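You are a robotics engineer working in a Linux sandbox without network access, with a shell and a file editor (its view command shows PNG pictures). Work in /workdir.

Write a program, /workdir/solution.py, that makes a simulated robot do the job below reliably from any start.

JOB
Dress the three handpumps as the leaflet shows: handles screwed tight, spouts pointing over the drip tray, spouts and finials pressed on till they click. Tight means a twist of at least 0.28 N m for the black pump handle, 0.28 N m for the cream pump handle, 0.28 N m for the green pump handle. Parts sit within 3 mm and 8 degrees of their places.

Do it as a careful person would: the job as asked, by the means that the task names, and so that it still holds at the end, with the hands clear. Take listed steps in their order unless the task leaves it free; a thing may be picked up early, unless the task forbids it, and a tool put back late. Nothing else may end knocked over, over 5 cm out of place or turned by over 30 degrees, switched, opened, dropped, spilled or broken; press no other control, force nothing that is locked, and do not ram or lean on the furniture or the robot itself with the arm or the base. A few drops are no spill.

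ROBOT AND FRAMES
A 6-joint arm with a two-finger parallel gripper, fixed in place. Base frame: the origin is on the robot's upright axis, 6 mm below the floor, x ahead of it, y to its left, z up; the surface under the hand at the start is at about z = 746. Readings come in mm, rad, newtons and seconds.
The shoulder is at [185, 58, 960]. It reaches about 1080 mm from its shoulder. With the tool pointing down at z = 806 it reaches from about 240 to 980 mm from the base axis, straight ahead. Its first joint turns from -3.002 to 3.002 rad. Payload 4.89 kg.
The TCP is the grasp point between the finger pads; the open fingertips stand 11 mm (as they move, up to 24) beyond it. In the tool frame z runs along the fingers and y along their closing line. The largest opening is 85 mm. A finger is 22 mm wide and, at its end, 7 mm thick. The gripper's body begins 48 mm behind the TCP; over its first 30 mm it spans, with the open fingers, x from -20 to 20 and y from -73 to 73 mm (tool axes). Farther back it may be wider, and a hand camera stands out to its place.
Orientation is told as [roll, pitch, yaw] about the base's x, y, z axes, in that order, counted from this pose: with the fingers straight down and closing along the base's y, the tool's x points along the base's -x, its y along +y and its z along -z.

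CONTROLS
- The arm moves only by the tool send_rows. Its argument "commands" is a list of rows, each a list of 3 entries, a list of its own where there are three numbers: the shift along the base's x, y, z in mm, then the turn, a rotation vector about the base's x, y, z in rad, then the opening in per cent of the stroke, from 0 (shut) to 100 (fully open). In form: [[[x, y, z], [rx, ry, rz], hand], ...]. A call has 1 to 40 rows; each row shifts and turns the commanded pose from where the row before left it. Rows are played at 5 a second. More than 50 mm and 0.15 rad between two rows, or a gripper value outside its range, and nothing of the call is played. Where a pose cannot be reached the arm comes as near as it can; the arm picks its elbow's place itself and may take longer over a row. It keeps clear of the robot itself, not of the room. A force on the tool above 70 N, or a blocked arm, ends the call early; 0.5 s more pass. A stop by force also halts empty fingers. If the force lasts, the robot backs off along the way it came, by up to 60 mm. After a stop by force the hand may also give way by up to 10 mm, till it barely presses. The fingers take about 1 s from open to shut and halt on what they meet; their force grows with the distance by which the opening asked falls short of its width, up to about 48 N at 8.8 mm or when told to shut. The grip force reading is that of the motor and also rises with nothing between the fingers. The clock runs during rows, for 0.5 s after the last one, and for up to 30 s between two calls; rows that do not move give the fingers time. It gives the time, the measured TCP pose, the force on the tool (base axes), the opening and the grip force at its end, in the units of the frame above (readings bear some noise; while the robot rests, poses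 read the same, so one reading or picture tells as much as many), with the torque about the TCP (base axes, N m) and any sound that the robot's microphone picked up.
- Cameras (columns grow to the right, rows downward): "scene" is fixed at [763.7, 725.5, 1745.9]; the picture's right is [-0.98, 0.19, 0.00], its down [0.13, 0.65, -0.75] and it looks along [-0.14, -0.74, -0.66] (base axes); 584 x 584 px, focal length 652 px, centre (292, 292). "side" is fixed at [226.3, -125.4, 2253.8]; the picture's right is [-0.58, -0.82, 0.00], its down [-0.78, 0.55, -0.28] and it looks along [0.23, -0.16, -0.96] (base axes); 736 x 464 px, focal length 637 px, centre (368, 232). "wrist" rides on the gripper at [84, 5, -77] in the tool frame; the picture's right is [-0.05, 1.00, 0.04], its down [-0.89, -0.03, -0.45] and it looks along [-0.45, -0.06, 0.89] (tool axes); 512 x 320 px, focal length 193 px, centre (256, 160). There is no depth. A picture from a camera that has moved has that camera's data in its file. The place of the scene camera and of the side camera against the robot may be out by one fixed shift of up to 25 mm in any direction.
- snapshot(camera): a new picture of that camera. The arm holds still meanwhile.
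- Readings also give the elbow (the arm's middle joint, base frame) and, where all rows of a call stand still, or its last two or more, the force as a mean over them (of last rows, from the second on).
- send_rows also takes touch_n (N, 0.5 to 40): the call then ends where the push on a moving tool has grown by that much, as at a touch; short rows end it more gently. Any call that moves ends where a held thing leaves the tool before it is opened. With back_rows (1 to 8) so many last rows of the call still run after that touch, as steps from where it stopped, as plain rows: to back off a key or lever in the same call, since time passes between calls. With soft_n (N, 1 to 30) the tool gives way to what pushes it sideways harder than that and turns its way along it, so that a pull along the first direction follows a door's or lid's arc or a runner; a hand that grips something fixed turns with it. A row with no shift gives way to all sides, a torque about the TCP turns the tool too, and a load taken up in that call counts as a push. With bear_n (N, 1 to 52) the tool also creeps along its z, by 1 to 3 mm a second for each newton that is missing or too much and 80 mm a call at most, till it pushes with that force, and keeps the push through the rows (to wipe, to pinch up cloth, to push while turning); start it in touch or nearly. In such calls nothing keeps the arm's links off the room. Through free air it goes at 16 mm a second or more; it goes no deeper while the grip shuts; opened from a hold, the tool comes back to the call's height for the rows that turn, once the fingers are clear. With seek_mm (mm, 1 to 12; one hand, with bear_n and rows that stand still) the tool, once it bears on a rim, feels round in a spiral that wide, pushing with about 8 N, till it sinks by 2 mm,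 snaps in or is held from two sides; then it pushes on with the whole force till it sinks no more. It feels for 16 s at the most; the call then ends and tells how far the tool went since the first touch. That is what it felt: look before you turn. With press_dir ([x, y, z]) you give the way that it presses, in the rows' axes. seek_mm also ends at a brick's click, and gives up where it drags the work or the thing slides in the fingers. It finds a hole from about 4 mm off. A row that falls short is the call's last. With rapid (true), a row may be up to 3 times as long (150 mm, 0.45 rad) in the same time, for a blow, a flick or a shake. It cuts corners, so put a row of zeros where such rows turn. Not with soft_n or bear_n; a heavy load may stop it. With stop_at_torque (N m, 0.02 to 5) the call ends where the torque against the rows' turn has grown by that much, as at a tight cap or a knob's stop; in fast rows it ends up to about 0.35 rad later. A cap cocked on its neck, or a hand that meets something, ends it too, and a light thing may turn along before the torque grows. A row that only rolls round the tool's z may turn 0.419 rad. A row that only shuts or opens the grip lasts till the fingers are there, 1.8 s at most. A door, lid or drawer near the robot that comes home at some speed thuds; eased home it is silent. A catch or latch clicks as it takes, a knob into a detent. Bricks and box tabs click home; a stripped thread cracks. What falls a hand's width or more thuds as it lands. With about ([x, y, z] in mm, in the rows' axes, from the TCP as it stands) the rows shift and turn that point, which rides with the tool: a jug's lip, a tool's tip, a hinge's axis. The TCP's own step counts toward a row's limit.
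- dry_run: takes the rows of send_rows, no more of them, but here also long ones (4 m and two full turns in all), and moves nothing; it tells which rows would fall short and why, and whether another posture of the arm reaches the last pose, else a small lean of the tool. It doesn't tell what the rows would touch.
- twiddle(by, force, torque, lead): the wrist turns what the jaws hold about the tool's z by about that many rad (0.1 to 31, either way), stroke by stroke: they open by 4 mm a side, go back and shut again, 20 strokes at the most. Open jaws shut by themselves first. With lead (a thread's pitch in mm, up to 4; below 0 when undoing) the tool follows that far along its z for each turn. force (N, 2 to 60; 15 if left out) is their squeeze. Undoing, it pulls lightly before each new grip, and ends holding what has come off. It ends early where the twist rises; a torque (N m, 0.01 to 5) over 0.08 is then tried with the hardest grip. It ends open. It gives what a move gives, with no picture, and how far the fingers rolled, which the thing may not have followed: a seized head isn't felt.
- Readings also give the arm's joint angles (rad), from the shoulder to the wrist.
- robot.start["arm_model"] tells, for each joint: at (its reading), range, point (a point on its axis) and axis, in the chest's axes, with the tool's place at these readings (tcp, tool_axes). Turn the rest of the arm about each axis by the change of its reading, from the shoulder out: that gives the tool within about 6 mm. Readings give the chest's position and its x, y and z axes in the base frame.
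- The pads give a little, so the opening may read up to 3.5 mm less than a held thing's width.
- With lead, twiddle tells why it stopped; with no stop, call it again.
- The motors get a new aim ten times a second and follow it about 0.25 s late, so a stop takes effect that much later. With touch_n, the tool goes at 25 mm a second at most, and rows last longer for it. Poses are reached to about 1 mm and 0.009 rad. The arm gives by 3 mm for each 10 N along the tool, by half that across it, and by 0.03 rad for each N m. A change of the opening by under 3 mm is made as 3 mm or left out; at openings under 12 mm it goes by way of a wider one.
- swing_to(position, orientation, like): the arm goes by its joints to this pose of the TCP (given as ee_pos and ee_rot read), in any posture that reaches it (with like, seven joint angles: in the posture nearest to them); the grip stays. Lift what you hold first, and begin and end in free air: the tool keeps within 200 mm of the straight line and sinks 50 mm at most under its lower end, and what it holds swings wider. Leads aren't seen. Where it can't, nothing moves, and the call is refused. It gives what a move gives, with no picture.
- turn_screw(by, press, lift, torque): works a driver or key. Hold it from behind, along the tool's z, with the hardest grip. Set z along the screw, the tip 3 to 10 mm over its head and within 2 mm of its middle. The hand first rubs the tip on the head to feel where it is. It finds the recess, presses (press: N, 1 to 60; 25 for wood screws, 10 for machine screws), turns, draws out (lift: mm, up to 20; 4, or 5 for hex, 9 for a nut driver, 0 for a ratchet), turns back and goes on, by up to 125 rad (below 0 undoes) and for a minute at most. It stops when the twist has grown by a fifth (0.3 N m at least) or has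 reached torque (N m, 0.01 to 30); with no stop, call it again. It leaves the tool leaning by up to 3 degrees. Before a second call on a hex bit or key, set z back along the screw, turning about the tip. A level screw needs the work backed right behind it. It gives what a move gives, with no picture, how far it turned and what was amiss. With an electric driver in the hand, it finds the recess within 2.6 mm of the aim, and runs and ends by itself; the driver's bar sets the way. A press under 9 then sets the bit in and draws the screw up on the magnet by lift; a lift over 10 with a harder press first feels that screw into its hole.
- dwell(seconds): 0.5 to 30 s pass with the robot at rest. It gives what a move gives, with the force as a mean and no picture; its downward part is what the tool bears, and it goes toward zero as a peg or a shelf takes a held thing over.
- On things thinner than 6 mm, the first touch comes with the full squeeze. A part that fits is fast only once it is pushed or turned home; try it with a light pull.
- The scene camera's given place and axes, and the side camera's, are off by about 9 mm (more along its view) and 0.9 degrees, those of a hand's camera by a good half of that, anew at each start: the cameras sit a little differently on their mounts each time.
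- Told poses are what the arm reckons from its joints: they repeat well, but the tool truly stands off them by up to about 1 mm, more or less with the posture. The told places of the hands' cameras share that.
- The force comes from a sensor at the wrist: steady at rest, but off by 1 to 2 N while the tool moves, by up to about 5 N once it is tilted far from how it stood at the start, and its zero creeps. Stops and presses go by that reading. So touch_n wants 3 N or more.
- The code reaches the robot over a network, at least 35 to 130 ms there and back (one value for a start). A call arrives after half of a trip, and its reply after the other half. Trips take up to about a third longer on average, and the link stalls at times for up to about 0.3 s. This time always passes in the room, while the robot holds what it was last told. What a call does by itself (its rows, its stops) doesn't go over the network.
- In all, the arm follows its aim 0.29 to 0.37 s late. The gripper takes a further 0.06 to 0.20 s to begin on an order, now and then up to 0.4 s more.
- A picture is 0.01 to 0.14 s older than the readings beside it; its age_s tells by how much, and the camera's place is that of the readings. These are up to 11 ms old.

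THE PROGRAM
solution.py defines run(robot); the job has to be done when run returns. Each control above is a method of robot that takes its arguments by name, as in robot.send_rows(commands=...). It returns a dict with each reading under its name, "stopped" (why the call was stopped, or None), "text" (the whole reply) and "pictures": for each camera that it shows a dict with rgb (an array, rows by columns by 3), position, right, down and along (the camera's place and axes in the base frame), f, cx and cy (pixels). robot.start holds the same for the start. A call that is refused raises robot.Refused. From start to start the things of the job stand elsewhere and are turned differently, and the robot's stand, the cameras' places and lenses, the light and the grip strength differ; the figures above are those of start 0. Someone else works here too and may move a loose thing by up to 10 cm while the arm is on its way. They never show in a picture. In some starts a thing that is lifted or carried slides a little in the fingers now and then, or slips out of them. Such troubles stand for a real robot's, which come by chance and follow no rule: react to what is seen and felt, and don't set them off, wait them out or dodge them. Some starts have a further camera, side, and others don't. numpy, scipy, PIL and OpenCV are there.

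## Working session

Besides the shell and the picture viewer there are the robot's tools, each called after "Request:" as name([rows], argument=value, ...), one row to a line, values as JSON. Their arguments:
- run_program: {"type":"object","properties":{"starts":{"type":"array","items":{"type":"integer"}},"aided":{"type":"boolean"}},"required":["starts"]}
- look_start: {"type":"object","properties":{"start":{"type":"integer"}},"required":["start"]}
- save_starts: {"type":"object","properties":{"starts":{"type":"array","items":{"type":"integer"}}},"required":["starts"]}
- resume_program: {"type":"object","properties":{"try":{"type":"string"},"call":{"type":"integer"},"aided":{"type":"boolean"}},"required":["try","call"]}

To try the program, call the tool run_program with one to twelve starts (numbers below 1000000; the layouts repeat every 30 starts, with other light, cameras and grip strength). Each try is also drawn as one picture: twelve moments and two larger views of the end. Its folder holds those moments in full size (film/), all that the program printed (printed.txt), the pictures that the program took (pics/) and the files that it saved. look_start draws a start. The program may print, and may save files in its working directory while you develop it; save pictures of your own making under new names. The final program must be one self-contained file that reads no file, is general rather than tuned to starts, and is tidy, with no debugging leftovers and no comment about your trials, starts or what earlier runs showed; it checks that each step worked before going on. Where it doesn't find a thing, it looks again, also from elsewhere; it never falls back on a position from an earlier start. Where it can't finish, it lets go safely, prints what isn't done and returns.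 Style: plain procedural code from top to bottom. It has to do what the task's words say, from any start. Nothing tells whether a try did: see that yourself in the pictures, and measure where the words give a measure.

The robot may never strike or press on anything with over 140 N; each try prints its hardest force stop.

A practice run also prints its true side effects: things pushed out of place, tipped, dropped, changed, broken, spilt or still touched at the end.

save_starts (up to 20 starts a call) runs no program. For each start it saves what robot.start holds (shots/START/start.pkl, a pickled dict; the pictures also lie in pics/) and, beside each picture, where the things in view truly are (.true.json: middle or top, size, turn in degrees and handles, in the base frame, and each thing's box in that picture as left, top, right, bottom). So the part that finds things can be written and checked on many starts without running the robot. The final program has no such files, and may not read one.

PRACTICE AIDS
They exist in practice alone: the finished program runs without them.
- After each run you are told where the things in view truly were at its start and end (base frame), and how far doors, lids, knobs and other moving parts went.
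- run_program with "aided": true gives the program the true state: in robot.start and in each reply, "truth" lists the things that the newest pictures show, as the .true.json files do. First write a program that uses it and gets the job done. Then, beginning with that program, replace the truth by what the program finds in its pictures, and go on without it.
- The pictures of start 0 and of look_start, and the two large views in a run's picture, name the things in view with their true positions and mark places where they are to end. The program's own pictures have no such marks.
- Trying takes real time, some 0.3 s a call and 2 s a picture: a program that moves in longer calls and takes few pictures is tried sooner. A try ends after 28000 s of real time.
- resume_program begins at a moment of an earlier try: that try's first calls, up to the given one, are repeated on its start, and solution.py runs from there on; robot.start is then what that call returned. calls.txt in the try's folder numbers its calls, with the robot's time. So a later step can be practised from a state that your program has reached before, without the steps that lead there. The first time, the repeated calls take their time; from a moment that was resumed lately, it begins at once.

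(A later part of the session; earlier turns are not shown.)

Request:
run_program(starts=[97,98,99,100,101,102,103,104], aided=true)

```text
start 97: the program ran to its end; ended at 1786 s after 739 calls; force stops 0; side effects: none; picture: runs/043_start97/film.png
truly, at the start (base frame, mm): drip tray middle [378.0, -294.0, 759.0], turned -111.0 degrees; drip grid middle [301.0, -479.0, 763.0], turned -33.0 degrees; pillar collar middle [566.0, -209.0, 756.0], turned -75.0 degrees; red pump clip middle [169.0, -766.0, 784.0], turned -71.0 degrees; handle ferrule middle [960.0, -321.0, 762.0], turned -174.0 degrees; pillar collar middle [998.0, -76.0, 756.0], turned 13.0 degrees; blue pump clip middle [392.0, -772.0, 784.0], turned -63.0 degrees; handle ferrule middle [510.0, -93.0, 762.0], turned -47.0 degrees; pillar collar middle [784.0, -283.0, 756.0], turned 179.0 degrees; yellow pump clip middle [123.0, -472.0, 784.0], turned 56.0 degrees; handle ferrule middle [736.0, -366.0, 762.0], turned 84.0 degrees; black pump handle middle [950.0, -69.0, 764.0], turned -20.0 degrees; brass finial middle [490.0, -196.0, 762.0], turned -60.0 degrees; swan neck spout middle [203.0, -676.0, 844.0], turned -145.0 degrees; cream pump handle middle [822.0, -329.0, 764.0], turned 103.0 degrees; brass finial middle [814.0, 36.0, 762.0], turned -90.0 degrees
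truly, at the end (base frame, mm): drip tray middle [605.0, -470.0, 765.0], turned -140.0 degrees; drip grid middle [604.0, -470.0, 772.0], turned -140.0 degrees; pillar collar middle [528.0, -381.0, 785.0], turned 160.0 degrees; red pump clip middle [603.0, -303.0, 856.0], turned -140.0 degrees; handle ferrule middle [447.0, -449.0, 850.0], turned -58.0 degrees; pillar collar middle [610.0, -313.0, 785.0], turned -81.0 degrees; blue pump clip middle [521.0, -372.0, 856.0], turned -140.0 degrees; handle ferrule middle [609.0, -312.0, 850.0], turned -97.0 degrees; pillar collar middle [447.0, -449.0, 785.0], turned 174.0 degrees; yellow pump clip middle [439.0, -440.0, 856.0], turned -140.0 degrees; handle ferrule middle [529.0, -381.0, 850.0], turned -41.0 degrees; black pump handle middle [610.0, -312.0, 943.0], turned -28.0 degrees; brass finial middle [610.0, -312.0, 1027.0], turned 86.0 degrees; swan neck spout middle [663.0, -374.0, 860.0], turned -139.0 degrees; cream pump handle middle [528.0, -380.0, 943.0], turned 22.0 degrees; brass finial middle [447.0, -449.0, 1027.0], turned 55.0 degrees
The three pumps are dressed.
plinth [ 528.5 -380.7  749. ] yaw -140.0 s 0.966 real 2079

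start 98: the program ran to its end; ended at 1773 s after 710 calls; force stops 0; side effects: none; picture: runs/043_start98/film.png
truly, at the start (base frame, mm): drip tray middle [515.0, -271.0, 742.0], turned -131.0 degrees; drip grid middle [325.0, -469.0, 746.0], turned -58.0 degrees; pillar collar middle [700.0, 4.0, 739.0], turned -174.0 degrees; red pump clip middle [352.0, -286.0, 767.0], turned 19.0 degrees; handle ferrule middle [594.0, 0.0, 745.0], turned 15.0 degrees; pillar collar middle [900.0, -267.0, 739.0], turned 39.0 degrees; blue pump clip middle [461.0, -824.0, 767.0], turned 169.0 degrees; handle ferrule middle [691.0, -143.0, 745.0], turned 25.0 degrees; pillar collar middle [778.0, -172.0, 739.0], turned -138.0 degrees; yellow pump clip middle [441.0, -213.0, 767.0], turned 160.0 degrees; handle ferrule middle [808.0, -371.0, 745.0], turned 138.0 degrees; black pump handle middle [788.0, -106.0, 747.0], turned 47.0 degrees; brass finial middle [913.0, 121.0, 745.0], turned -58.0 degrees; swan neck spout middle [299.0, -575.0, 825.0], turned -134.0 degrees; cream pump handle middle [547.0, -109.0, 747.0], turned 92.0 degrees; brass finial middle [834.0, -319.0, 745.0], turned 54.0 degrees
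truly, at the end (base frame, mm): drip tray middle [684.0, -386.0, 748.0], turned 48.0 degrees; drip grid middle [682.0, -387.0, 755.0], turned 48.0 degrees; pillar collar middle [599.0, -310.0, 768.0], turned -19.0 degrees; red pump clip middle [660.0, -226.0, 837.0], turned -131.0 degrees; handle ferrule middle [668.0, -234.0, 831.0], turned -132.0 degrees; pillar collar middle [529.0, -387.0, 768.0], turned 58.0 degrees; blue pump clip middle [590.0, -303.0, 837.0], turned -132.0 degrees; handle ferrule middle [529.0, -387.0, 831.0], turned 58.0 degrees; pillar collar middle [667.0, -233.0, 768.0], turned -90.0 degrees; yellow pump clip middle [520.0, -380.0, 837.0], turned -132.0 degrees; handle ferrule middle [598.0, -310.0, 831.0], turned -68.0 degrees; black pump handle middle [668.0, -233.0, 921.0], turned 2.0 degrees; brass finial middle [668.0, -233.0, 1004.0], turned 171.0 degrees; swan neck spout middle [727.0, -286.0, 841.0], turned -131.0 degrees; cream pump handle middle [599.0, -310.0, 921.0], turned 71.0 degrees; brass finial middle [599.0, -310.0, 1004.0], turned -153.0 degrees
The three pumps are dressed.
plinth [ 597.8 -310.6  731.6] yaw -132.0 s 0.944 real 2094

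start 99: the program ran to its end; ended at 1933 s after 788 calls; force stops 0; side effects: none; picture: runs/043_start99/film.png
truly, at the start (base frame, mm): drip tray middle [474.0, -242.0, 751.0], turned -149.0 degrees; drip grid middle [450.0, -479.0, 755.0], turned -34.0 degrees; pillar collar middle [620.0, -16.0, 748.0], turned 59.0 degrees; red pump clip middle [661.0, -660.0, 776.0], turned 107.0 degrees; handle ferrule middle [758.0, 86.0, 754.0], turned -136.0 degrees; pillar collar middle [752.0, -8.0, 748.0], turned 98.0 degrees; blue pump clip middle [265.0, -662.0, 776.0], turned 42.0 degrees; handle ferrule middle [971.0, -113.0, 754.0], turned -79.0 degrees; pillar collar middle [911.0, -291.0, 748.0], turned -1.0 degrees; yellow pump clip middle [407.0, -557.0, 776.0], turned 49.0 degrees; handle ferrule middle [991.0, -179.0, 754.0], turned -8.0 degrees; black pump handle middle [614.0, -99.0, 756.0], turned 64.0 degrees; brass finial middle [1069.0, -189.0, 754.0], turned -34.0 degrees; swan neck spout middle [264.0, -556.0, 838.0], turned -134.0 degrees; cream pump handle middle [870.0, -253.0, 763.0], turned 118.0 degrees; brass finial middle [925.0, -169.0, 754.0], turned -152.0 degrees
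truly, at the end (base frame, mm): drip tray middle [728.0, -376.0, 757.0], turned -130.0 degrees; drip grid middle [728.0, -376.0, 765.0], turned 51.0 degrees; pillar collar middle [705.0, -217.0, 777.0], turned 65.0 degrees; red pump clip middle [696.0, -208.0, 851.0], turned -129.0 degrees; handle ferrule middle [705.0, -216.0, 844.0], turned -176.0 degrees; pillar collar middle [635.0, -300.0, 777.0], turned -166.0 degrees; blue pump clip middle [626.0, -293.0, 851.0], turned -130.0 degrees; handle ferrule middle [636.0, -300.0, 844.0], turned 46.0 degrees; pillar collar middle [567.0, -385.0, 777.0], turned -100.0 degrees; yellow pump clip middle [557.0, -377.0, 851.0], turned -130.0 degrees; handle ferrule middle [566.0, -385.0, 844.0], turned 147.0 degrees; black pump handle middle [705.0, -216.0, 939.0], turned 86.0 degrees; brass finial middle [636.0, -300.0, 1026.0], turned 122.0 degrees; swan neck spout middle [770.0, -269.0, 855.0], turned -128.0 degrees; cream pump handle middle [636.0, -300.0, 939.0], turned 114.0 degrees; brass finial middle [566.0, -384.0, 1026.0], turned 4.0 degrees
The three pumps are dressed.
plinth [ 635.2 -300.4  740.1] yaw -129.5 s 0.995 real 2253

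start 100: the program ran to its end; ended at 2038 s after 814 calls; force stops 0; side effects: none; picture: runs/043_start100/film.png
truly, at the start (base frame, mm): drip tray middle [386.0, -441.0, 760.0], turned -43.0 degrees; drip grid middle [536.0, -219.0, 764.0], turned -139.0 degrees; pillar collar middle [935.0, 90.0, 757.0], turned 57.0 degrees; red pump clip middle [380.0, -532.0, 785.0], turned -125.0 degrees; handle ferrule middle [812.0, -301.0, 763.0], turned -24.0 degrees; pillar collar middle [664.0, 98.0, 757.0], turned -54.0 degrees; blue pump clip middle [392.0, -783.0, 785.0], turned 92.0 degrees; handle ferrule middle [947.0, -274.0, 763.0], turned 69.0 degrees; pillar collar middle [625.0, -9.0, 757.0], turned -44.0 degrees; yellow pump clip middle [200.0, -553.0, 785.0], turned 12.0 degrees; handle ferrule middle [527.0, -98.0, 763.0], turned -88.0 degrees; black pump handle middle [857.0, -47.0, 778.0], turned -176.0 degrees; brass finial middle [738.0, 165.0, 763.0], turned 87.0 degrees; swan neck spout middle [326.0, -590.0, 844.0], turned -123.0 degrees; cream pump handle middle [697.0, -7.0, 765.0], turned -144.0 degrees; brass finial middle [866.0, -181.0, 763.0], turned -170.0 degrees
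truly, at the end (base frame, mm): drip tray middle [685.0, -371.0, 766.0], turned -131.0 degrees; drip grid middle [686.0, -370.0, 773.0], turned -131.0 degrees; pillar collar middle [529.0, -372.0, 786.0], turned -71.0 degrees; red pump clip middle [659.0, -207.0, 856.0], turned -131.0 degrees; handle ferrule middle [599.0, -294.0, 849.0], turned -49.0 degrees; pillar collar middle [598.0, -294.0, 786.0], turned 100.0 degrees; blue pump clip middle [590.0, -286.0, 856.0], turned -131.0 degrees; handle ferrule middle [529.0, -373.0, 849.0], turned -18.0 degrees; pillar collar middle [667.0, -215.0, 786.0], turned -175.0 degrees; yellow pump clip middle [520.0, -365.0, 856.0], turned -131.0 degrees; handle ferrule middle [668.0, -215.0, 849.0], turned 12.0 degrees; black pump handle middle [667.0, -215.0, 941.0], turned 12.0 degrees; brass finial middle [667.0, -215.0, 1024.0], turned -108.0 degrees; swan neck spout middle [728.0, -269.0, 860.0], turned -132.0 degrees; cream pump handle middle [598.0, -294.0, 941.0], turned 6.0 degrees; brass finial middle [598.0, -294.0, 1024.0], turned -6.0 degrees
Trouble: the grid is not where it was.
Trouble: the spout is not where it was.
The three pumps are dressed.
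plinth [ 598.1 -294.3  750. ] yaw -131.2 s 0.955 real 2551

start 101: the program ran to its end; ended at 1839 s after 726 calls; force stops 0; side effects: none; picture: runs/043_start101/film.png
truly, at the start (base frame, mm): drip tray middle [474.0, -402.0, 742.0], turned -129.0 degrees; drip grid middle [338.0, -693.0, 746.0], turned 148.0 degrees; pillar collar middle [448.0, -312.0, 739.0], turned -59.0 degrees; red pump clip middle [194.0, -499.0, 770.0], turned 81.0 degrees; handle ferrule middle [822.0, -387.0, 745.0], turned 128.0 degrees; pillar collar middle [616.0, -162.0, 739.0], turned -38.0 degrees; blue pump clip middle [607.0, -697.0, 770.0], turned -101.0 degrees; handle ferrule middle [969.0, -158.0, 745.0], turned 14.0 degrees; pillar collar middle [718.0, -586.0, 739.0], turned -7.0 degrees; yellow pump clip middle [358.0, -372.0, 770.0], turned 172.0 degrees; handle ferrule middle [688.0, -253.0, 745.0], turned 4.0 degrees; black pump handle middle [722.0, -207.0, 748.0], turned -146.0 degrees; brass finial middle [872.0, -450.0, 746.0], turned -71.0 degrees; swan neck spout middle [139.0, -685.0, 836.0], turned -134.0 degrees; cream pump handle middle [908.0, -116.0, 758.0], turned -69.0 degrees; brass finial middle [913.0, -466.0, 746.0], turned 138.0 degrees
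truly, at the end (base frame, mm): drip tray middle [625.0, -569.0, 748.0], turned 44.0 degrees; drip grid middle [626.0, -569.0, 757.0], turned 44.0 degrees; pillar collar middle [621.0, -395.0, 771.0], turned -76.0 degrees; red pump clip middle [613.0, -386.0, 849.0], turned -137.0 degrees; handle ferrule middle [537.0, -476.0, 842.0], turned 7.0 degrees; pillar collar middle [536.0, -476.0, 771.0], turned 111.0 degrees; blue pump clip middle [528.0, -466.0, 849.0], turned -137.0 degrees; handle ferrule middle [452.0, -556.0, 842.0], turned 162.0 degrees; pillar collar middle [452.0, -556.0, 771.0], turned 142.0 degrees; yellow pump clip middle [444.0, -546.0, 849.0], turned -136.0 degrees; handle ferrule middle [622.0, -395.0, 842.0], turned 122.0 degrees; black pump handle middle [622.0, -395.0, 944.0], turned 155.0 degrees; brass finial middle [537.0, -475.0, 1036.0], turned -87.0 degrees; swan neck spout middle [684.0, -460.0, 853.0], turned -137.0 degrees; cream pump handle middle [537.0, -475.0, 944.0], turned -169.0 degrees; brass finial middle [453.0, -556.0, 1036.0], turned 61.0 degrees
Trouble: the yellow clip is not where it was.
The three pumps are dressed.
plinth [ 536.7 -475.5  730.2] yaw -136.6 s 1.064 real 2177

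start 102: the program ran to its end; ended at 3184 s after 1299 calls; force stops 0; side effects: none; picture: runs/043_start102/film.png
truly, at the start (base frame, mm): drip tray middle [461.0, -258.0, 757.0], turned -132.0 degrees; drip grid middle [294.0, -492.0, 761.0], turned -17.0 degrees; pillar collar middle [652.0, -17.0, 754.0], turned -130.0 degrees; red pump clip middle [492.0, -562.0, 784.0], turned -83.0 degrees; handle ferrule middle [624.0, -127.0, 760.0], turned 55.0 degrees; pillar collar middle [529.0, 3.0, 754.0], turned 35.0 degrees; blue pump clip middle [222.0, -780.0, 784.0], turned 119.0 degrees; handle ferrule middle [505.0, -119.0, 760.0], turned -113.0 degrees; pillar collar middle [749.0, -186.0, 754.0], turned -105.0 degrees; yellow pump clip middle [367.0, -220.0, 784.0], turned 146.0 degrees; handle ferrule middle [801.0, -263.0, 760.0], turned 5.0 degrees; black pump handle middle [843.0, 76.0, 763.0], turned 83.0 degrees; brass finial middle [902.0, -219.0, 761.0], turned 33.0 degrees; swan neck spout middle [230.0, -572.0, 847.0], turned -136.0 degrees; cream pump handle middle [781.0, 182.0, 763.0], turned 55.0 degrees; brass finial middle [585.0, -50.0, 761.0], turned 2.0 degrees
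truly, at the end (base frame, mm): drip tray middle [651.0, -404.0, 763.0], turned -129.0 degrees; drip grid middle [650.0, -404.0, 772.0], turned -129.0 degrees; pillar collar middle [625.0, -239.0, 785.0], turned 101.0 degrees; red pump clip middle [615.0, -231.0, 860.0], turned -129.0 degrees; handle ferrule middle [554.0, -327.0, 853.0], turned 92.0 degrees; pillar collar middle [483.0, -414.0, 785.0], turned -173.0 degrees; blue pump clip middle [544.0, -319.0, 860.0], turned -129.0 degrees; handle ferrule middle [624.0, -238.0, 853.0], turned -32.0 degrees; pillar collar middle [554.0, -327.0, 785.0], turned 51.0 degrees; yellow pump clip middle [475.0, -406.0, 860.0], turned -130.0 degrees; handle ferrule middle [483.0, -414.0, 853.0], turned 131.0 degrees; black pump handle middle [624.0, -239.0, 952.0], turned -153.0 degrees; brass finial middle [1044.0, -342.0, 758.0], turned -151.0 degrees; swan neck spout middle [692.0, -293.0, 865.0], turned -129.0 degrees; cream pump handle middle [554.0, -326.0, 952.0], turned -61.0 degrees; brass finial middle [624.0, -239.0, 1040.0], turned 156.0 degrees
Trouble: the tray slipped out of the fingers.
Trouble: the collar is not where it was.
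Trouble: the finial is not where it was.
Trouble: the finial slipped out of the fingers.
Trouble: no such part lies where the hand can take it.
Trouble: no such part lies where the hand can take it.
Trouble: no such part lies where the hand can take it.
Trouble: no such part lies where the hand can take it.
Trouble: no such part lies where the hand can take it.
Trouble: no such part lies where the hand can take it.
Trouble: no such part lies where the hand can take it.
Trouble: no such part lies where the hand can take it.
Trouble: no such part lies where the hand can take it.
Trouble: no such part lies where the hand can take it.
Trouble: no such part lies where the hand can take it.
Trouble: no such part lies where the hand can take it.
Trouble: no such part lies where the hand can take it.
Trouble: no such part lies where the hand can take it.
Not done: finial.
plinth [ 553.5 -326.4  746.2] yaw -128.9 s 1.021 real 3117

start 103: the program ran to its end; ended at 1841 s after 781 calls; force stops 0; side effects: none; picture: runs/043_start103/film.png
truly, at the start (base frame, mm): drip tray middle [156.0, -648.0, 743.0], turned -56.0 degrees; drip grid middle [280.0, -488.0, 747.0], turned -118.0 degrees; pillar collar middle [520.0, -356.0, 739.0], turned 153.0 degrees; red pump clip middle [243.0, -1005.0, 770.0], turned 37.0 degrees; handle ferrule middle [894.0, -361.0, 746.0], turned 60.0 degrees; pillar collar middle [633.0, -622.0, 739.0], turned 44.0 degrees; blue pump clip middle [331.0, -907.0, 770.0], turned -75.0 degrees; handle ferrule middle [612.0, -378.0, 746.0], turned 12.0 degrees; pillar collar middle [616.0, -493.0, 739.0], turned 150.0 degrees; yellow pump clip middle [90.0, -734.0, 770.0], turned 124.0 degrees; handle ferrule middle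 [799.0, -267.0, 746.0], turned 63.0 degrees; black pump handle middle [685.0, -586.0, 754.0], turned 86.0 degrees; brass finial middle [333.0, -312.0, 746.0], turned 123.0 degrees; swan neck spout middle [-22.0, -812.0, 835.0], turned -145.0 degrees; cream pump handle middle [666.0, -486.0, 748.0], turned -18.0 degrees; brass finial middle [515.0, -188.0, 746.0], turned -53.0 degrees
truly, at the end (base frame, mm): drip tray middle [477.0, -666.0, 749.0], turned -140.0 degrees; drip grid middle [477.0, -664.0, 757.0], turned 40.0 degrees; pillar collar middle [484.0, -495.0, 771.0], turned 163.0 degrees; red pump clip middle [475.0, -485.0, 848.0], turned -141.0 degrees; handle ferrule middle [307.0, -642.0, 841.0], turned -87.0 degrees; pillar collar middle [308.0, -643.0, 771.0], turned -171.0 degrees; blue pump clip middle [387.0, -558.0, 848.0], turned -140.0 degrees; handle ferrule middle [396.0, -568.0, 841.0], turned 127.0 degrees; pillar collar middle [395.0, -569.0, 771.0], turned -69.0 degrees; yellow pump clip middle [300.0, -632.0, 848.0], turned -140.0 degrees; handle ferrule middle [483.0, -495.0, 841.0], turned -162.0 degrees; black pump handle middle [483.0, -494.0, 941.0], turned -137.0 degrees; brass finial middle [395.0, -568.0, 1032.0], turned -80.0 degrees; swan neck spout middle [540.0, -562.0, 852.0], turned -140.0 degrees; cream pump handle middle [395.0, -568.0, 941.0], turned 72.0 degrees; brass finial middle [308.0, -642.0, 1032.0], turned 92.0 degrees
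Trouble: the tray is not where it was.
The three pumps are dressed.
plinth [ 395.4 -567.5  730.9] yaw -139.9 s 1.045 real 2095

start 104: the program ran to its end; ended at 2007 s after 833 calls; force stops 0; side effects: none; picture: runs/043_start104/film.png
truly, at the start (base frame, mm): drip tray middle [435.0, -250.0, 750.0], turned -138.0 degrees; drip grid middle [384.0, -520.0, 755.0], turned -41.0 degrees; pillar collar middle [666.0, -108.0, 747.0], turned -62.0 degrees; red pump clip middle [271.0, -529.0, 778.0], turned -5.0 degrees; handle ferrule middle [795.0, -162.0, 754.0], turned 128.0 degrees; pillar collar middle [816.0, -321.0, 747.0], turned -60.0 degrees; blue pump clip middle [475.0, -783.0, 778.0], turned 22.0 degrees; handle ferrule middle [872.0, -262.0, 754.0], turned 53.0 degrees; pillar collar middle [557.0, -55.0, 747.0], turned 160.0 degrees; yellow pump clip middle [363.0, -649.0, 778.0], turned 87.0 degrees; handle ferrule middle [761.0, -63.0, 754.0], turned 28.0 degrees; black pump handle middle [755.0, 83.0, 756.0], turned -28.0 degrees; brass finial middle [818.0, 2.0, 754.0], turned 144.0 degrees; swan neck spout middle [165.0, -605.0, 845.0], turned -128.0 degrees; cream pump handle middle [970.0, -97.0, 770.0], turned -61.0 degrees; brass finial middle [764.0, -475.0, 754.0], turned 116.0 degrees
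truly, at the end (base frame, mm): drip tray middle [661.0, -454.0, 757.0], turned -132.0 degrees; drip grid middle [660.0, -454.0, 765.0], turned -132.0 degrees; pillar collar middle [564.0, -366.0, 779.0], turned 90.0 degrees; red pump clip middle [634.0, -269.0, 859.0], turned -133.0 degrees; handle ferrule middle [564.0, -366.0, 852.0], turned 100.0 degrees; pillar collar middle [484.0, -454.0, 779.0], turned -28.0 degrees; blue pump clip middle [554.0, -356.0, 859.0], turned -133.0 degrees; handle ferrule middle [484.0, -453.0, 852.0], turned -50.0 degrees; pillar collar middle [645.0, -278.0, 779.0], turned -46.0 degrees; yellow pump clip middle [474.0, -444.0, 859.0], turned -132.0 degrees; handle ferrule middle [644.0, -277.0, 852.0], turned -179.0 degrees; black pump handle middle [644.0, -278.0, 956.0], turned 104.0 degrees; brass finial middle [564.0, -365.0, 1049.0], turned 11.0 degrees; swan neck spout middle [712.0, -340.0, 864.0], turned -132.0 degrees; cream pump handle middle [564.0, -365.0, 956.0], turned -22.0 degrees; brass finial middle [644.0, -278.0, 1049.0], turned -91.0 degrees
Trouble: the black handle is not where it was.
Trouble: the blue clip did not go into its seat.
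Trouble: the green handle is not where it was.
Trouble: the green handle is not where it was.
The three pumps are dressed.
plinth [ 563.6 -364.8  738.5] yaw -132.5 s 1.078 real 2384
```

```bash
cd /workdir && grep -nE "PLAN|REVIEW|PRINT|SLID|FILL" runs/043_start102/log.txt | tail -62 | cut -c1-260
```

```text
487: 453 1058.0 PRINT Trouble: the finial is not where it was.
495: 467 1092.5 REVIEW []
496: 467 1092.5 PLAN ferrule seat c1 0/0 hold (0, 0, 14) open 44/42 r 578 cpu 7
518: 487 1136.3 FILL ferrule (110, 0, 90.8)
519: 487 1136.3 PLAN ferrule seat c0 0/0 hold (0, 0, 14) open 44/42 r 786 cpu 0
541: 507 1174.1 FILL black handle (-110, 0, 119)
542: 507 1174.1 PLAN black handle seat c10 33-/55 hold (0, 0, 110) open 56/54 r 752 cpu 8
557: 522 1215.9 SLID black handle [-1.4 -0.1  2.2] TRUE-est(tool) [ 0.1 -0.1  2.1] tilt 6/5 yaw -108
610: 572 1350.5 FILL cream handle (0, 0, 119)
611: 572 1350.5 PLAN cream handle seat c9 33-/54 hold (0, 0, 110) open 56/54 r 767 cpu 7
669: 628 1509.9 FILL green handle (110, 0, 119)
670: 628 1509.9 PLAN green handle seat c9 45-/46 hold (0, 0, 110) open 56/54 r 801 cpu 8
734: 690 1673.7 FILL finial (-110, 0, 273.6)
735: 690 1673.7 PLAN finial seat c0 0/0 hold (0, 0, 8) open 43/41 r 526 cpu 15
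764: 717 1733.7 FILL finial (0, 0, 273.6)
765: 717 1733.7 PLAN finial seat c5 33-/33- hold (0, 0, 8) open 43/41 r 870 cpu 16
778: 729 1769.8 PRINT Trouble: the finial slipped out of the fingers.
801: 770 1859.6 REVIEW [('finial', [1040.0, -344.0, 765.0], 0.39)]
802: 770 1859.6 PLAN finial seat c13 45-/45- hold (0, 0, 8) open 34/41 r 789 cpu 16
831: 797 1934.5 FILL finial (110, 0, 273.6)
832: 797 1934.5 PLAN False
833: 797 1934.5 PRINT Trouble: no such part lies where the hand can take it.
854: 836 2024.0 REVIEW []
855: 836 2024.0 PLAN False
856: 836 2024.0 PRINT Trouble: no such part lies where the hand can take it.
876: 874 2124.9 REVIEW [('finial', [1048.0, -348.0, 761.0], 0.32)]
877: 874 2124.9 PLAN False
878: 874 2124.9 PRINT Trouble: no such part lies where the hand can take it.
898: 912 2224.3 REVIEW []
899: 912 2224.3 PLAN False
900: 912 2224.3 PRINT Trouble: no such part lies where the hand can take it.
920: 950 2320.3 REVIEW [('finial', None, 0.32)]
921: 950 2320.3 PLAN False
922: 950 2320.3 PRINT Trouble: no such part lies where the hand can take it.
942: 988 2414.8 REVIEW [('finial', None, 0.32)]
943: 988 2414.8 PLAN False
944: 988 2414.8 PRINT Trouble: no such part lies where the hand can take it.
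964:1026 2506.2 REVIEW [('finial', None, 0.32)]
965:1026 2506.2 PLAN False
966:1026 2506.2 PRINT Trouble: no such part lies where the hand can take it.
986:1064 2601.1 REVIEW [('finial', None, 0.32)]
987:1064 2601.1 PLAN False
988:1064 2601.1 PRINT Trouble: no such part lies where the hand can take it.
1008:1102 2692.2 REVIEW [('finial', None, 0.32)]
1009:1102 2692.2 PLAN False
1010:1102 2692.2 PRINT Trouble: no such part lies where the hand can take it.
1030:1140 2787.2 REVIEW [('finial', None, 0.32)]
1031:1140 2787.2 PLAN False
1032:1140 2787.2 PRINT Trouble: no such part lies where the hand can take it.
1052:1178 2877.7 REVIEW [('finial', None, 0.32)]
1053:1178 2877.7 PLAN False
1054:1178 2877.7 PRINT Trouble: no such part lies where the hand can take it.
1074:1216 2971.7 REVIEW [('finial', None, 0.32)]
1075:1216 2971.7 PLAN False
1076:1216 2971.7 PRINT Trouble: no such part lies where the hand can take it.
1096:1254 3062.4 REVIEW [('finial', None, 0.32)]
1097:1254 3062.4 PLAN False
1098:1254 3062.4 PRINT Trouble: no such part lies where the hand can take it.
1118:1292 3157.2 REVIEW [('finial', None, 0.32)]
1119:1292 3157.2 PLAN False
1120:1292 3157.2 PRINT Trouble: no such part lies where the hand can take it.
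1126:1299 3183.8 PRINT Not done: finial.
```

View /workdir/runs/043_start102/film.png

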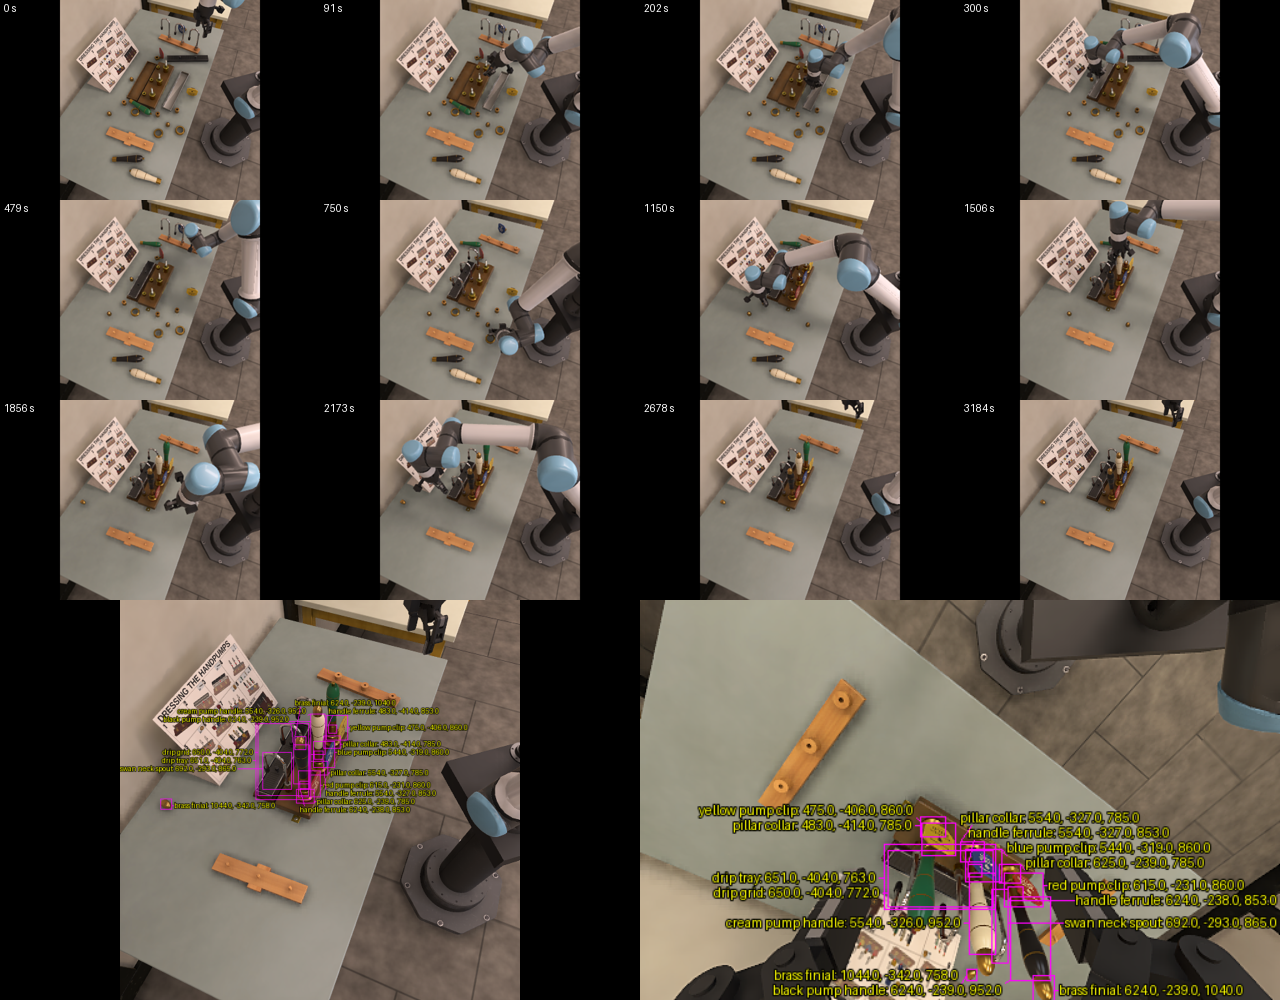

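```bash
cd /workdir && sed -n 765,803p runs/043_start102/log.txt | cut -c1-200; cat src/e_travel.py
```

```text
 717 1733.7 PLAN finial seat c5 33-/33- hold (0, 0, 8) open 43/41 r 870 cpu 16
 718 1751.0     . (1, array([0. , 0. , 6.5]))  p [624.7, -238.7, 1102.2] F [0.7, -0.8, 0.5] T [0.06, 0.06, -0.03] w 40.6    
 719 1755.6     . (19, array([ 278.6,   24.2, -241.9]))  p [902.8, -214.5, 860.6] F [0.7, -1.3, 1.8] T [0.26, -0.02, -0.13] w 44.2    
 720 1755.6 check finial moved(tool) [-0. -0. -0.] [ 0. -0.  0.] edge 0.68 paint 0.89 TRUE-est(tool) [-0.2  0.1 -0.1] tilt 0/0 yaw 33
 721 1760.4     . (20, array([  0.5,  -0.1, -86.6])) {'touch_n': 6} p [904.1, -214.8, 773.9] F [0.2, -1.1, 1.6] T [0.23, -0.08, -0.08] w 44.2    
 722 1761.6     . (2, array([-0.8,  0.2,  0.1])) {'touch_n': 6} p [903.1, -214.3, 774.0] F [0.4, -1.8, 1.6] T [0.32, -0.07, -0.11] w 44.2    
 723 1761.6 check finial moved(tool) [-0.1 -0.5 -0.1] [ 0. -0.  0.] edge 0.69 paint 0.91 TRUE-est(tool) [-0.1  0.6 -0. ] tilt 0/0 yaw 33
 724 1762.9     . (2, array([ 0.8, -0.2,  0. ])) {'touch_n': 6} p [904.0, -214.4, 774.0] F [0.5, -1.5, 1.2] T [0.23, -0.04, -0.11] w 44.2    
 725 1763.9     . twiddle {'seconds': 0.5} p [904.0, -214.5, 774.0] F [0.3, -1.4, 1.1] T [0.2, -0.06, -0.09] w 44.2    
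 726 1765.7     . (2, array([0., 0., 0.]))  p [904.0, -214.5, 773.9] F [0.2, -1.3, 1.2] T [0.23, -0.09, -0.07] w 25.3    
 727 1768.1     . (8, array([ 0.,  0., 30.]))  p [903.7, -214.5, 804.1] F [-0.1, -0.9, 0.7] T [0.2, -0.12, -0.09] w 25.3    
 728 1768.1 inhand finial moved(tool) [0. 0. 0.] [0. 0. 0.] edge 0.72 paint 0.90 TRUE-est(tool) [ 0.3 -0.7  0.5] tilt 0/0 yaw 33
 729 1769.8     . (3, array([ 0. ,  0. , 59.9]))  p [904.1, -214.6, 865.0] F [0.4, -1.3, 0.9] T [0.2, -0.03, -0.1] w 0.0 stopped in row 3: the held thing left the tool; the commanded pose is now t   
 729 1769.8 PRINT Trouble: the finial slipped out of the fingers.
 730 1772.1     . (2, array([0., 0., 0.]))  p [904.1, -214.5, 864.9] F [0.6, -1.2, 0.7] T [0.16, -0.01, -0.11] w 42.9    
 731 1774.1     . (6, array([ 0.,  0., 45.]))  p [904.4, -214.6, 910.5] F [0.7, -1.8, 1.3] T [0.29, -0.03, -0.14] w 42.9    
 732 1775.0     . (1, array([0. , 0. , 6.6]))  p [904.3, -214.6, 916.7] F [0.3, -1.4, 1.1] T [0.21, -0.07, -0.09] w 42.9    
 733 1781.8     . (30, array([-115.9,   -3.2,  134.3]))  p [788.4, -216.9, 1050.7] F [0.7, -1.3, -1.0] T [0.14, 0.03, 0.01] w 84.8    
 735 1786.3     . (18, array([ 5.3, 18.2,  1.7]))  p [793.9, -198.3, 1052.6] F [1.3, -1.1, 0.2] T [0.11, 0.1, -0.02] w 84.8    
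 737 1790.8     . (18, array([ 8. , 32.9, -1.8]))  p [802.0, -165.6, 1050.9] F [1.2, -1.9, 0.2] T [0.22, 0.08, -0.07] w 84.8    
 739 1795.1     . (13, array([-14.1, -53.2,  -4.6]))  p [788.1, -219.0, 1046.0] F [0.6, -1.2, -0.4] T [0.11, 0.04, -0.01] w 84.8    
 741 1799.8     . (19, array([-13.7, -40.5, -13.4]))  p [774.3, -259.1, 1032.0] F [1.8, -0.9, -0.5] T [0.08, 0.16, 0.08] w 84.8    
 743 1804.4     . (19, array([ 34.3, 127.2,   0.6]))  p [808.7, -132.3, 1033.0] F [0.8, -1.3, 0.6] T [0.15, 0.02, -0.03] w 84.8    
 745 1809.1     . (19, array([ -4.3, -21.4,  13.3]))  p [804.0, -153.7, 1046.7] F [0.3, -1.3, 0.3] T [0.13, -0.02, -0.05] w 84.8    
 747 1816.2     . (24, array([-101.8,  479.5,   64.5]))  p [702.1, 326.0, 1110.7] F [0.8, -1.6, -0.4] T [0.17, 0.06, -0.04] w 84.8    
 749 1819.8     . (14, array([  66.5, -198.1,    0.5]))  p [768.9, 127.5, 1111.6] F [1.0, -0.8, -0.8] T [0.08, 0.09, 0.0] w 84.8    
 751 1823.4     . (14, array([   6.7, -208.1,   -0.4]))  p [775.5, -80.0, 1111.2] F [1.5, -0.6, -0.4] T [0.02, 0.17, 0.04] w 84.8    
 753 1827.1     . (14, array([ -53.1, -202.5,    0. ]))  p [722.3, -282.5, 1111.2] F [1.8, -0.6, -0.5] T [0.04, 0.18, 0.06] w 84.8    
 755 1830.8     . (14, array([-108.7, -178. ,    0. ]))  p [613.6, -460.7, 1111.2] F [1.4, -0.2, -0.2] T [-0.01, 0.13, 0.04] w 84.8    
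 757 1834.4     . (14, array([-155.4, -139.2,    0. ]))  p [458.6, -599.8, 1111.1] F [2.0, -0.4, -0.4] T [-0.01, 0.21, 0.04] w 84.8    
 759 1838.1     . (14, array([-189.2,  -89.1,    0.1]))  p [269.1, -689.3, 1110.7] F [1.9, -0.4, -0.2] T [-0.02, 0.19, 0.02] w 84.8    
 761 1844.9     . (30, array([-63.6, 210.9,   0.5]))  p [204.6, -477.9, 1111.6] F [0.3, -1.0, -0.2] T [0.12, -0.04, -0.07] w 84.8    
 763 1848.6     . (14, array([189.4, 105.8,  -0.4]))  p [394.1, -371.9, 1111.3] F [0.4, -1.7, -0.3] T [0.19, -0.01, -0.09] w 84.8    
 765 1852.2     . (14, array([125.9, 175.8,  -0.1]))  p [519.7, -195.7, 1111.3] F [0.9, -1.8, 0.4] T [0.23, 0.04, -0.11] w 84.8    
 767 1855.9     . (14, array([ 40.1, 212.3,  -0.1]))  p [560.1, 16.4, 1111.4] F [1.1, -1.0, 0.5] T [0.1, 0.07, -0.07] w 84.8    
 769 1859.6     . (14, array([-54.1, 209.8,  -0.2]))  p [506.2, 226.2, 1110.9] F [0.8, -1.4, 0.4] T [0.17, 0.03, -0.03] w 84.8    
 770 1859.6 REVIEW [('finial', [1040.0, -344.0, 765.0], 0.39)]
 770 1859.6 PLAN finial seat c13 45-/45- hold (0, 0, 8) open 34/41 r 789 cpu 16
 771 1893.5     . (38, array([ 210.1, -664.9, -146.8]))  p [717.0, -438.8, 964.2] F [1.8, 0.0, -1.7] T [0.11, 0.07, 0.18] w 34.6    


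# ---------------------------------------------------------------- travelling over the table

def cells(points):
    return tuple(np.clip(points[:, :2] / 5 + 260, 0, 519).astype(int).T)


def scenery(things):
    """The things' surface points, and a map of the heights at which they are safely passed over."""
    cloud = np.vstack([np.zeros((0, 3))] + [skin(thing) for thing in things])
    relief = np.full((520, 520), WORLD["table"] + 65)
    np.maximum.at(relief, cells(cloud), cloud[:, 2])
    return dict(cloud=cloud, relief=25 + cv2.dilate(relief, cv2.getStructuringElement(cv2.MORPH_ELLIPSE, (13, 13))))


def hand_points(width):
    """Points on the hand and the wrist, in the tool frame."""
    corners = hand_corners(width).reshape(-1, 8, 3)
    wrist = lathe(None, [(39, -98)])[1][::3]
    return np.vstack([*corners, *(corners[:, [0, 1, 4, 5]] + corners[:, [2, 3, 6, 7]]) / 2, wrist])


def overhead(tool, points, scene):
    """The pose raised till the arm, and these points that ride with the tool, clear everything below them."""
    for _ in range(2):
        links = posture(tool)[2]
        spine = np.vstack([np.linspace(a, b, n) for a, b, n in zip(links, links[1:], (3, 3, 4, 9, 4))])
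        body = np.vstack([carry(tool, points)] + [spine + 45 * side - 60 * Z for side in (X, -X, Y, -Y)])
        tool = shifted(tool, Z * max((scene["relief"][cells(body)] - body[:, 2]).max(), 0))
    return tool


def flight(start, target, points, scene):
    """A way over everything to above the target, by a detour if need be; None if it is out of reach."""
    if not reachable(overhead(target, points, scene), 0):
        return None
    a, b = (at_height(p, min(start[2, 3], target[2, 3])) for p in (start, target))
    outs, ins = ([[]] + [[at_radius(turned(p, Z * swing, ARM["base"]), radius)] for swing in (0, 0.25, -0.25, 0.5, -0.5)
                         for radius in (640, 480, 800)] for p in (a, b))
    for i, k in sorted(itertools.product(range(len(outs)), repeat=2), key=lambda pair: sum(pair) + 2 * min(pair)):
        stops = [a, *outs[i], *ins[k], b]
        poses = [a] + [p for leg in zip(stops, stops[1:]) for p in route(*leg, 32)]
        needs = np.array([start[2, 3]] + [overhead(p, points, scene)[2, 3] for p in poses[1:-1] + [target]])
        ridge = np.minimum(np.maximum.accumulate(needs), np.maximum.accumulate(needs[::-1])[::-1])
        apart = np.abs(np.subtract.outer(np.arange(len(poses)), np.arange(len(poses))))
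        poses = [at_height(p, h) for p, h in zip(poses, (ridge - 34 * np.maximum(apart - 1, 0)).max(1))]
        if all(reachable(p, 0) for p in poses):
            return route(start, poses[0], 30) + poses + route(poses[-1], at_height(target, needs[-1]), 30)
    return None


def travel(target, opening):
    """Bring the hand and its load above the target; the fingers go to this opening on the way. Tells whether there is a way."""
    points = [hand_points(ARM["width"]), hand_points(opening)]
    if ARM["held"] is not None:
        points.append(carry(inverse(ARM["tool"]), thinned(skin(ARM["held"]), 300)))
    points, scene = np.vstack(points), scenery(neighbours(ARM["held"]))
    start = overhead(ARM["aim"], points, scene)
    while not reachable(start, 0) and start[2, 3] > ARM["aim"][2, 3]:
        start = shifted(start, -5 * Z)
    stopped = start[2, 3] > ARM["aim"][2, 3] + 5 and play(route(ARM["aim"], start, 25))
    poses = None if stopped else flight(ARM["aim"], target, points, scene)
    if poses:
        ARM["opening"] = opening
        stopped = play(poses + poses[-1:] * 4)
        ARM["aim"] = ARM["tool"]
    require(not stopped, f"the arm did not get through ({stopped})")
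    return poses is not None


def picture_of(at, facing, lean, span):
    """Look at a place from this side, lean and distance. Gives a list of one picture, or of none if that is out of reach."""
    tool = hand_pose((0, 0, 0), facing, lean * DEG)
    tool = shifted(tool, at - carry(tool @ ARM["camera"], span * unit(Z - 0.15 * Y)))
    return [snap()] if travel(at_radius(tool, np.clip(radius_of(tool[:3, 3]), 380, 760)), 85) else []
```

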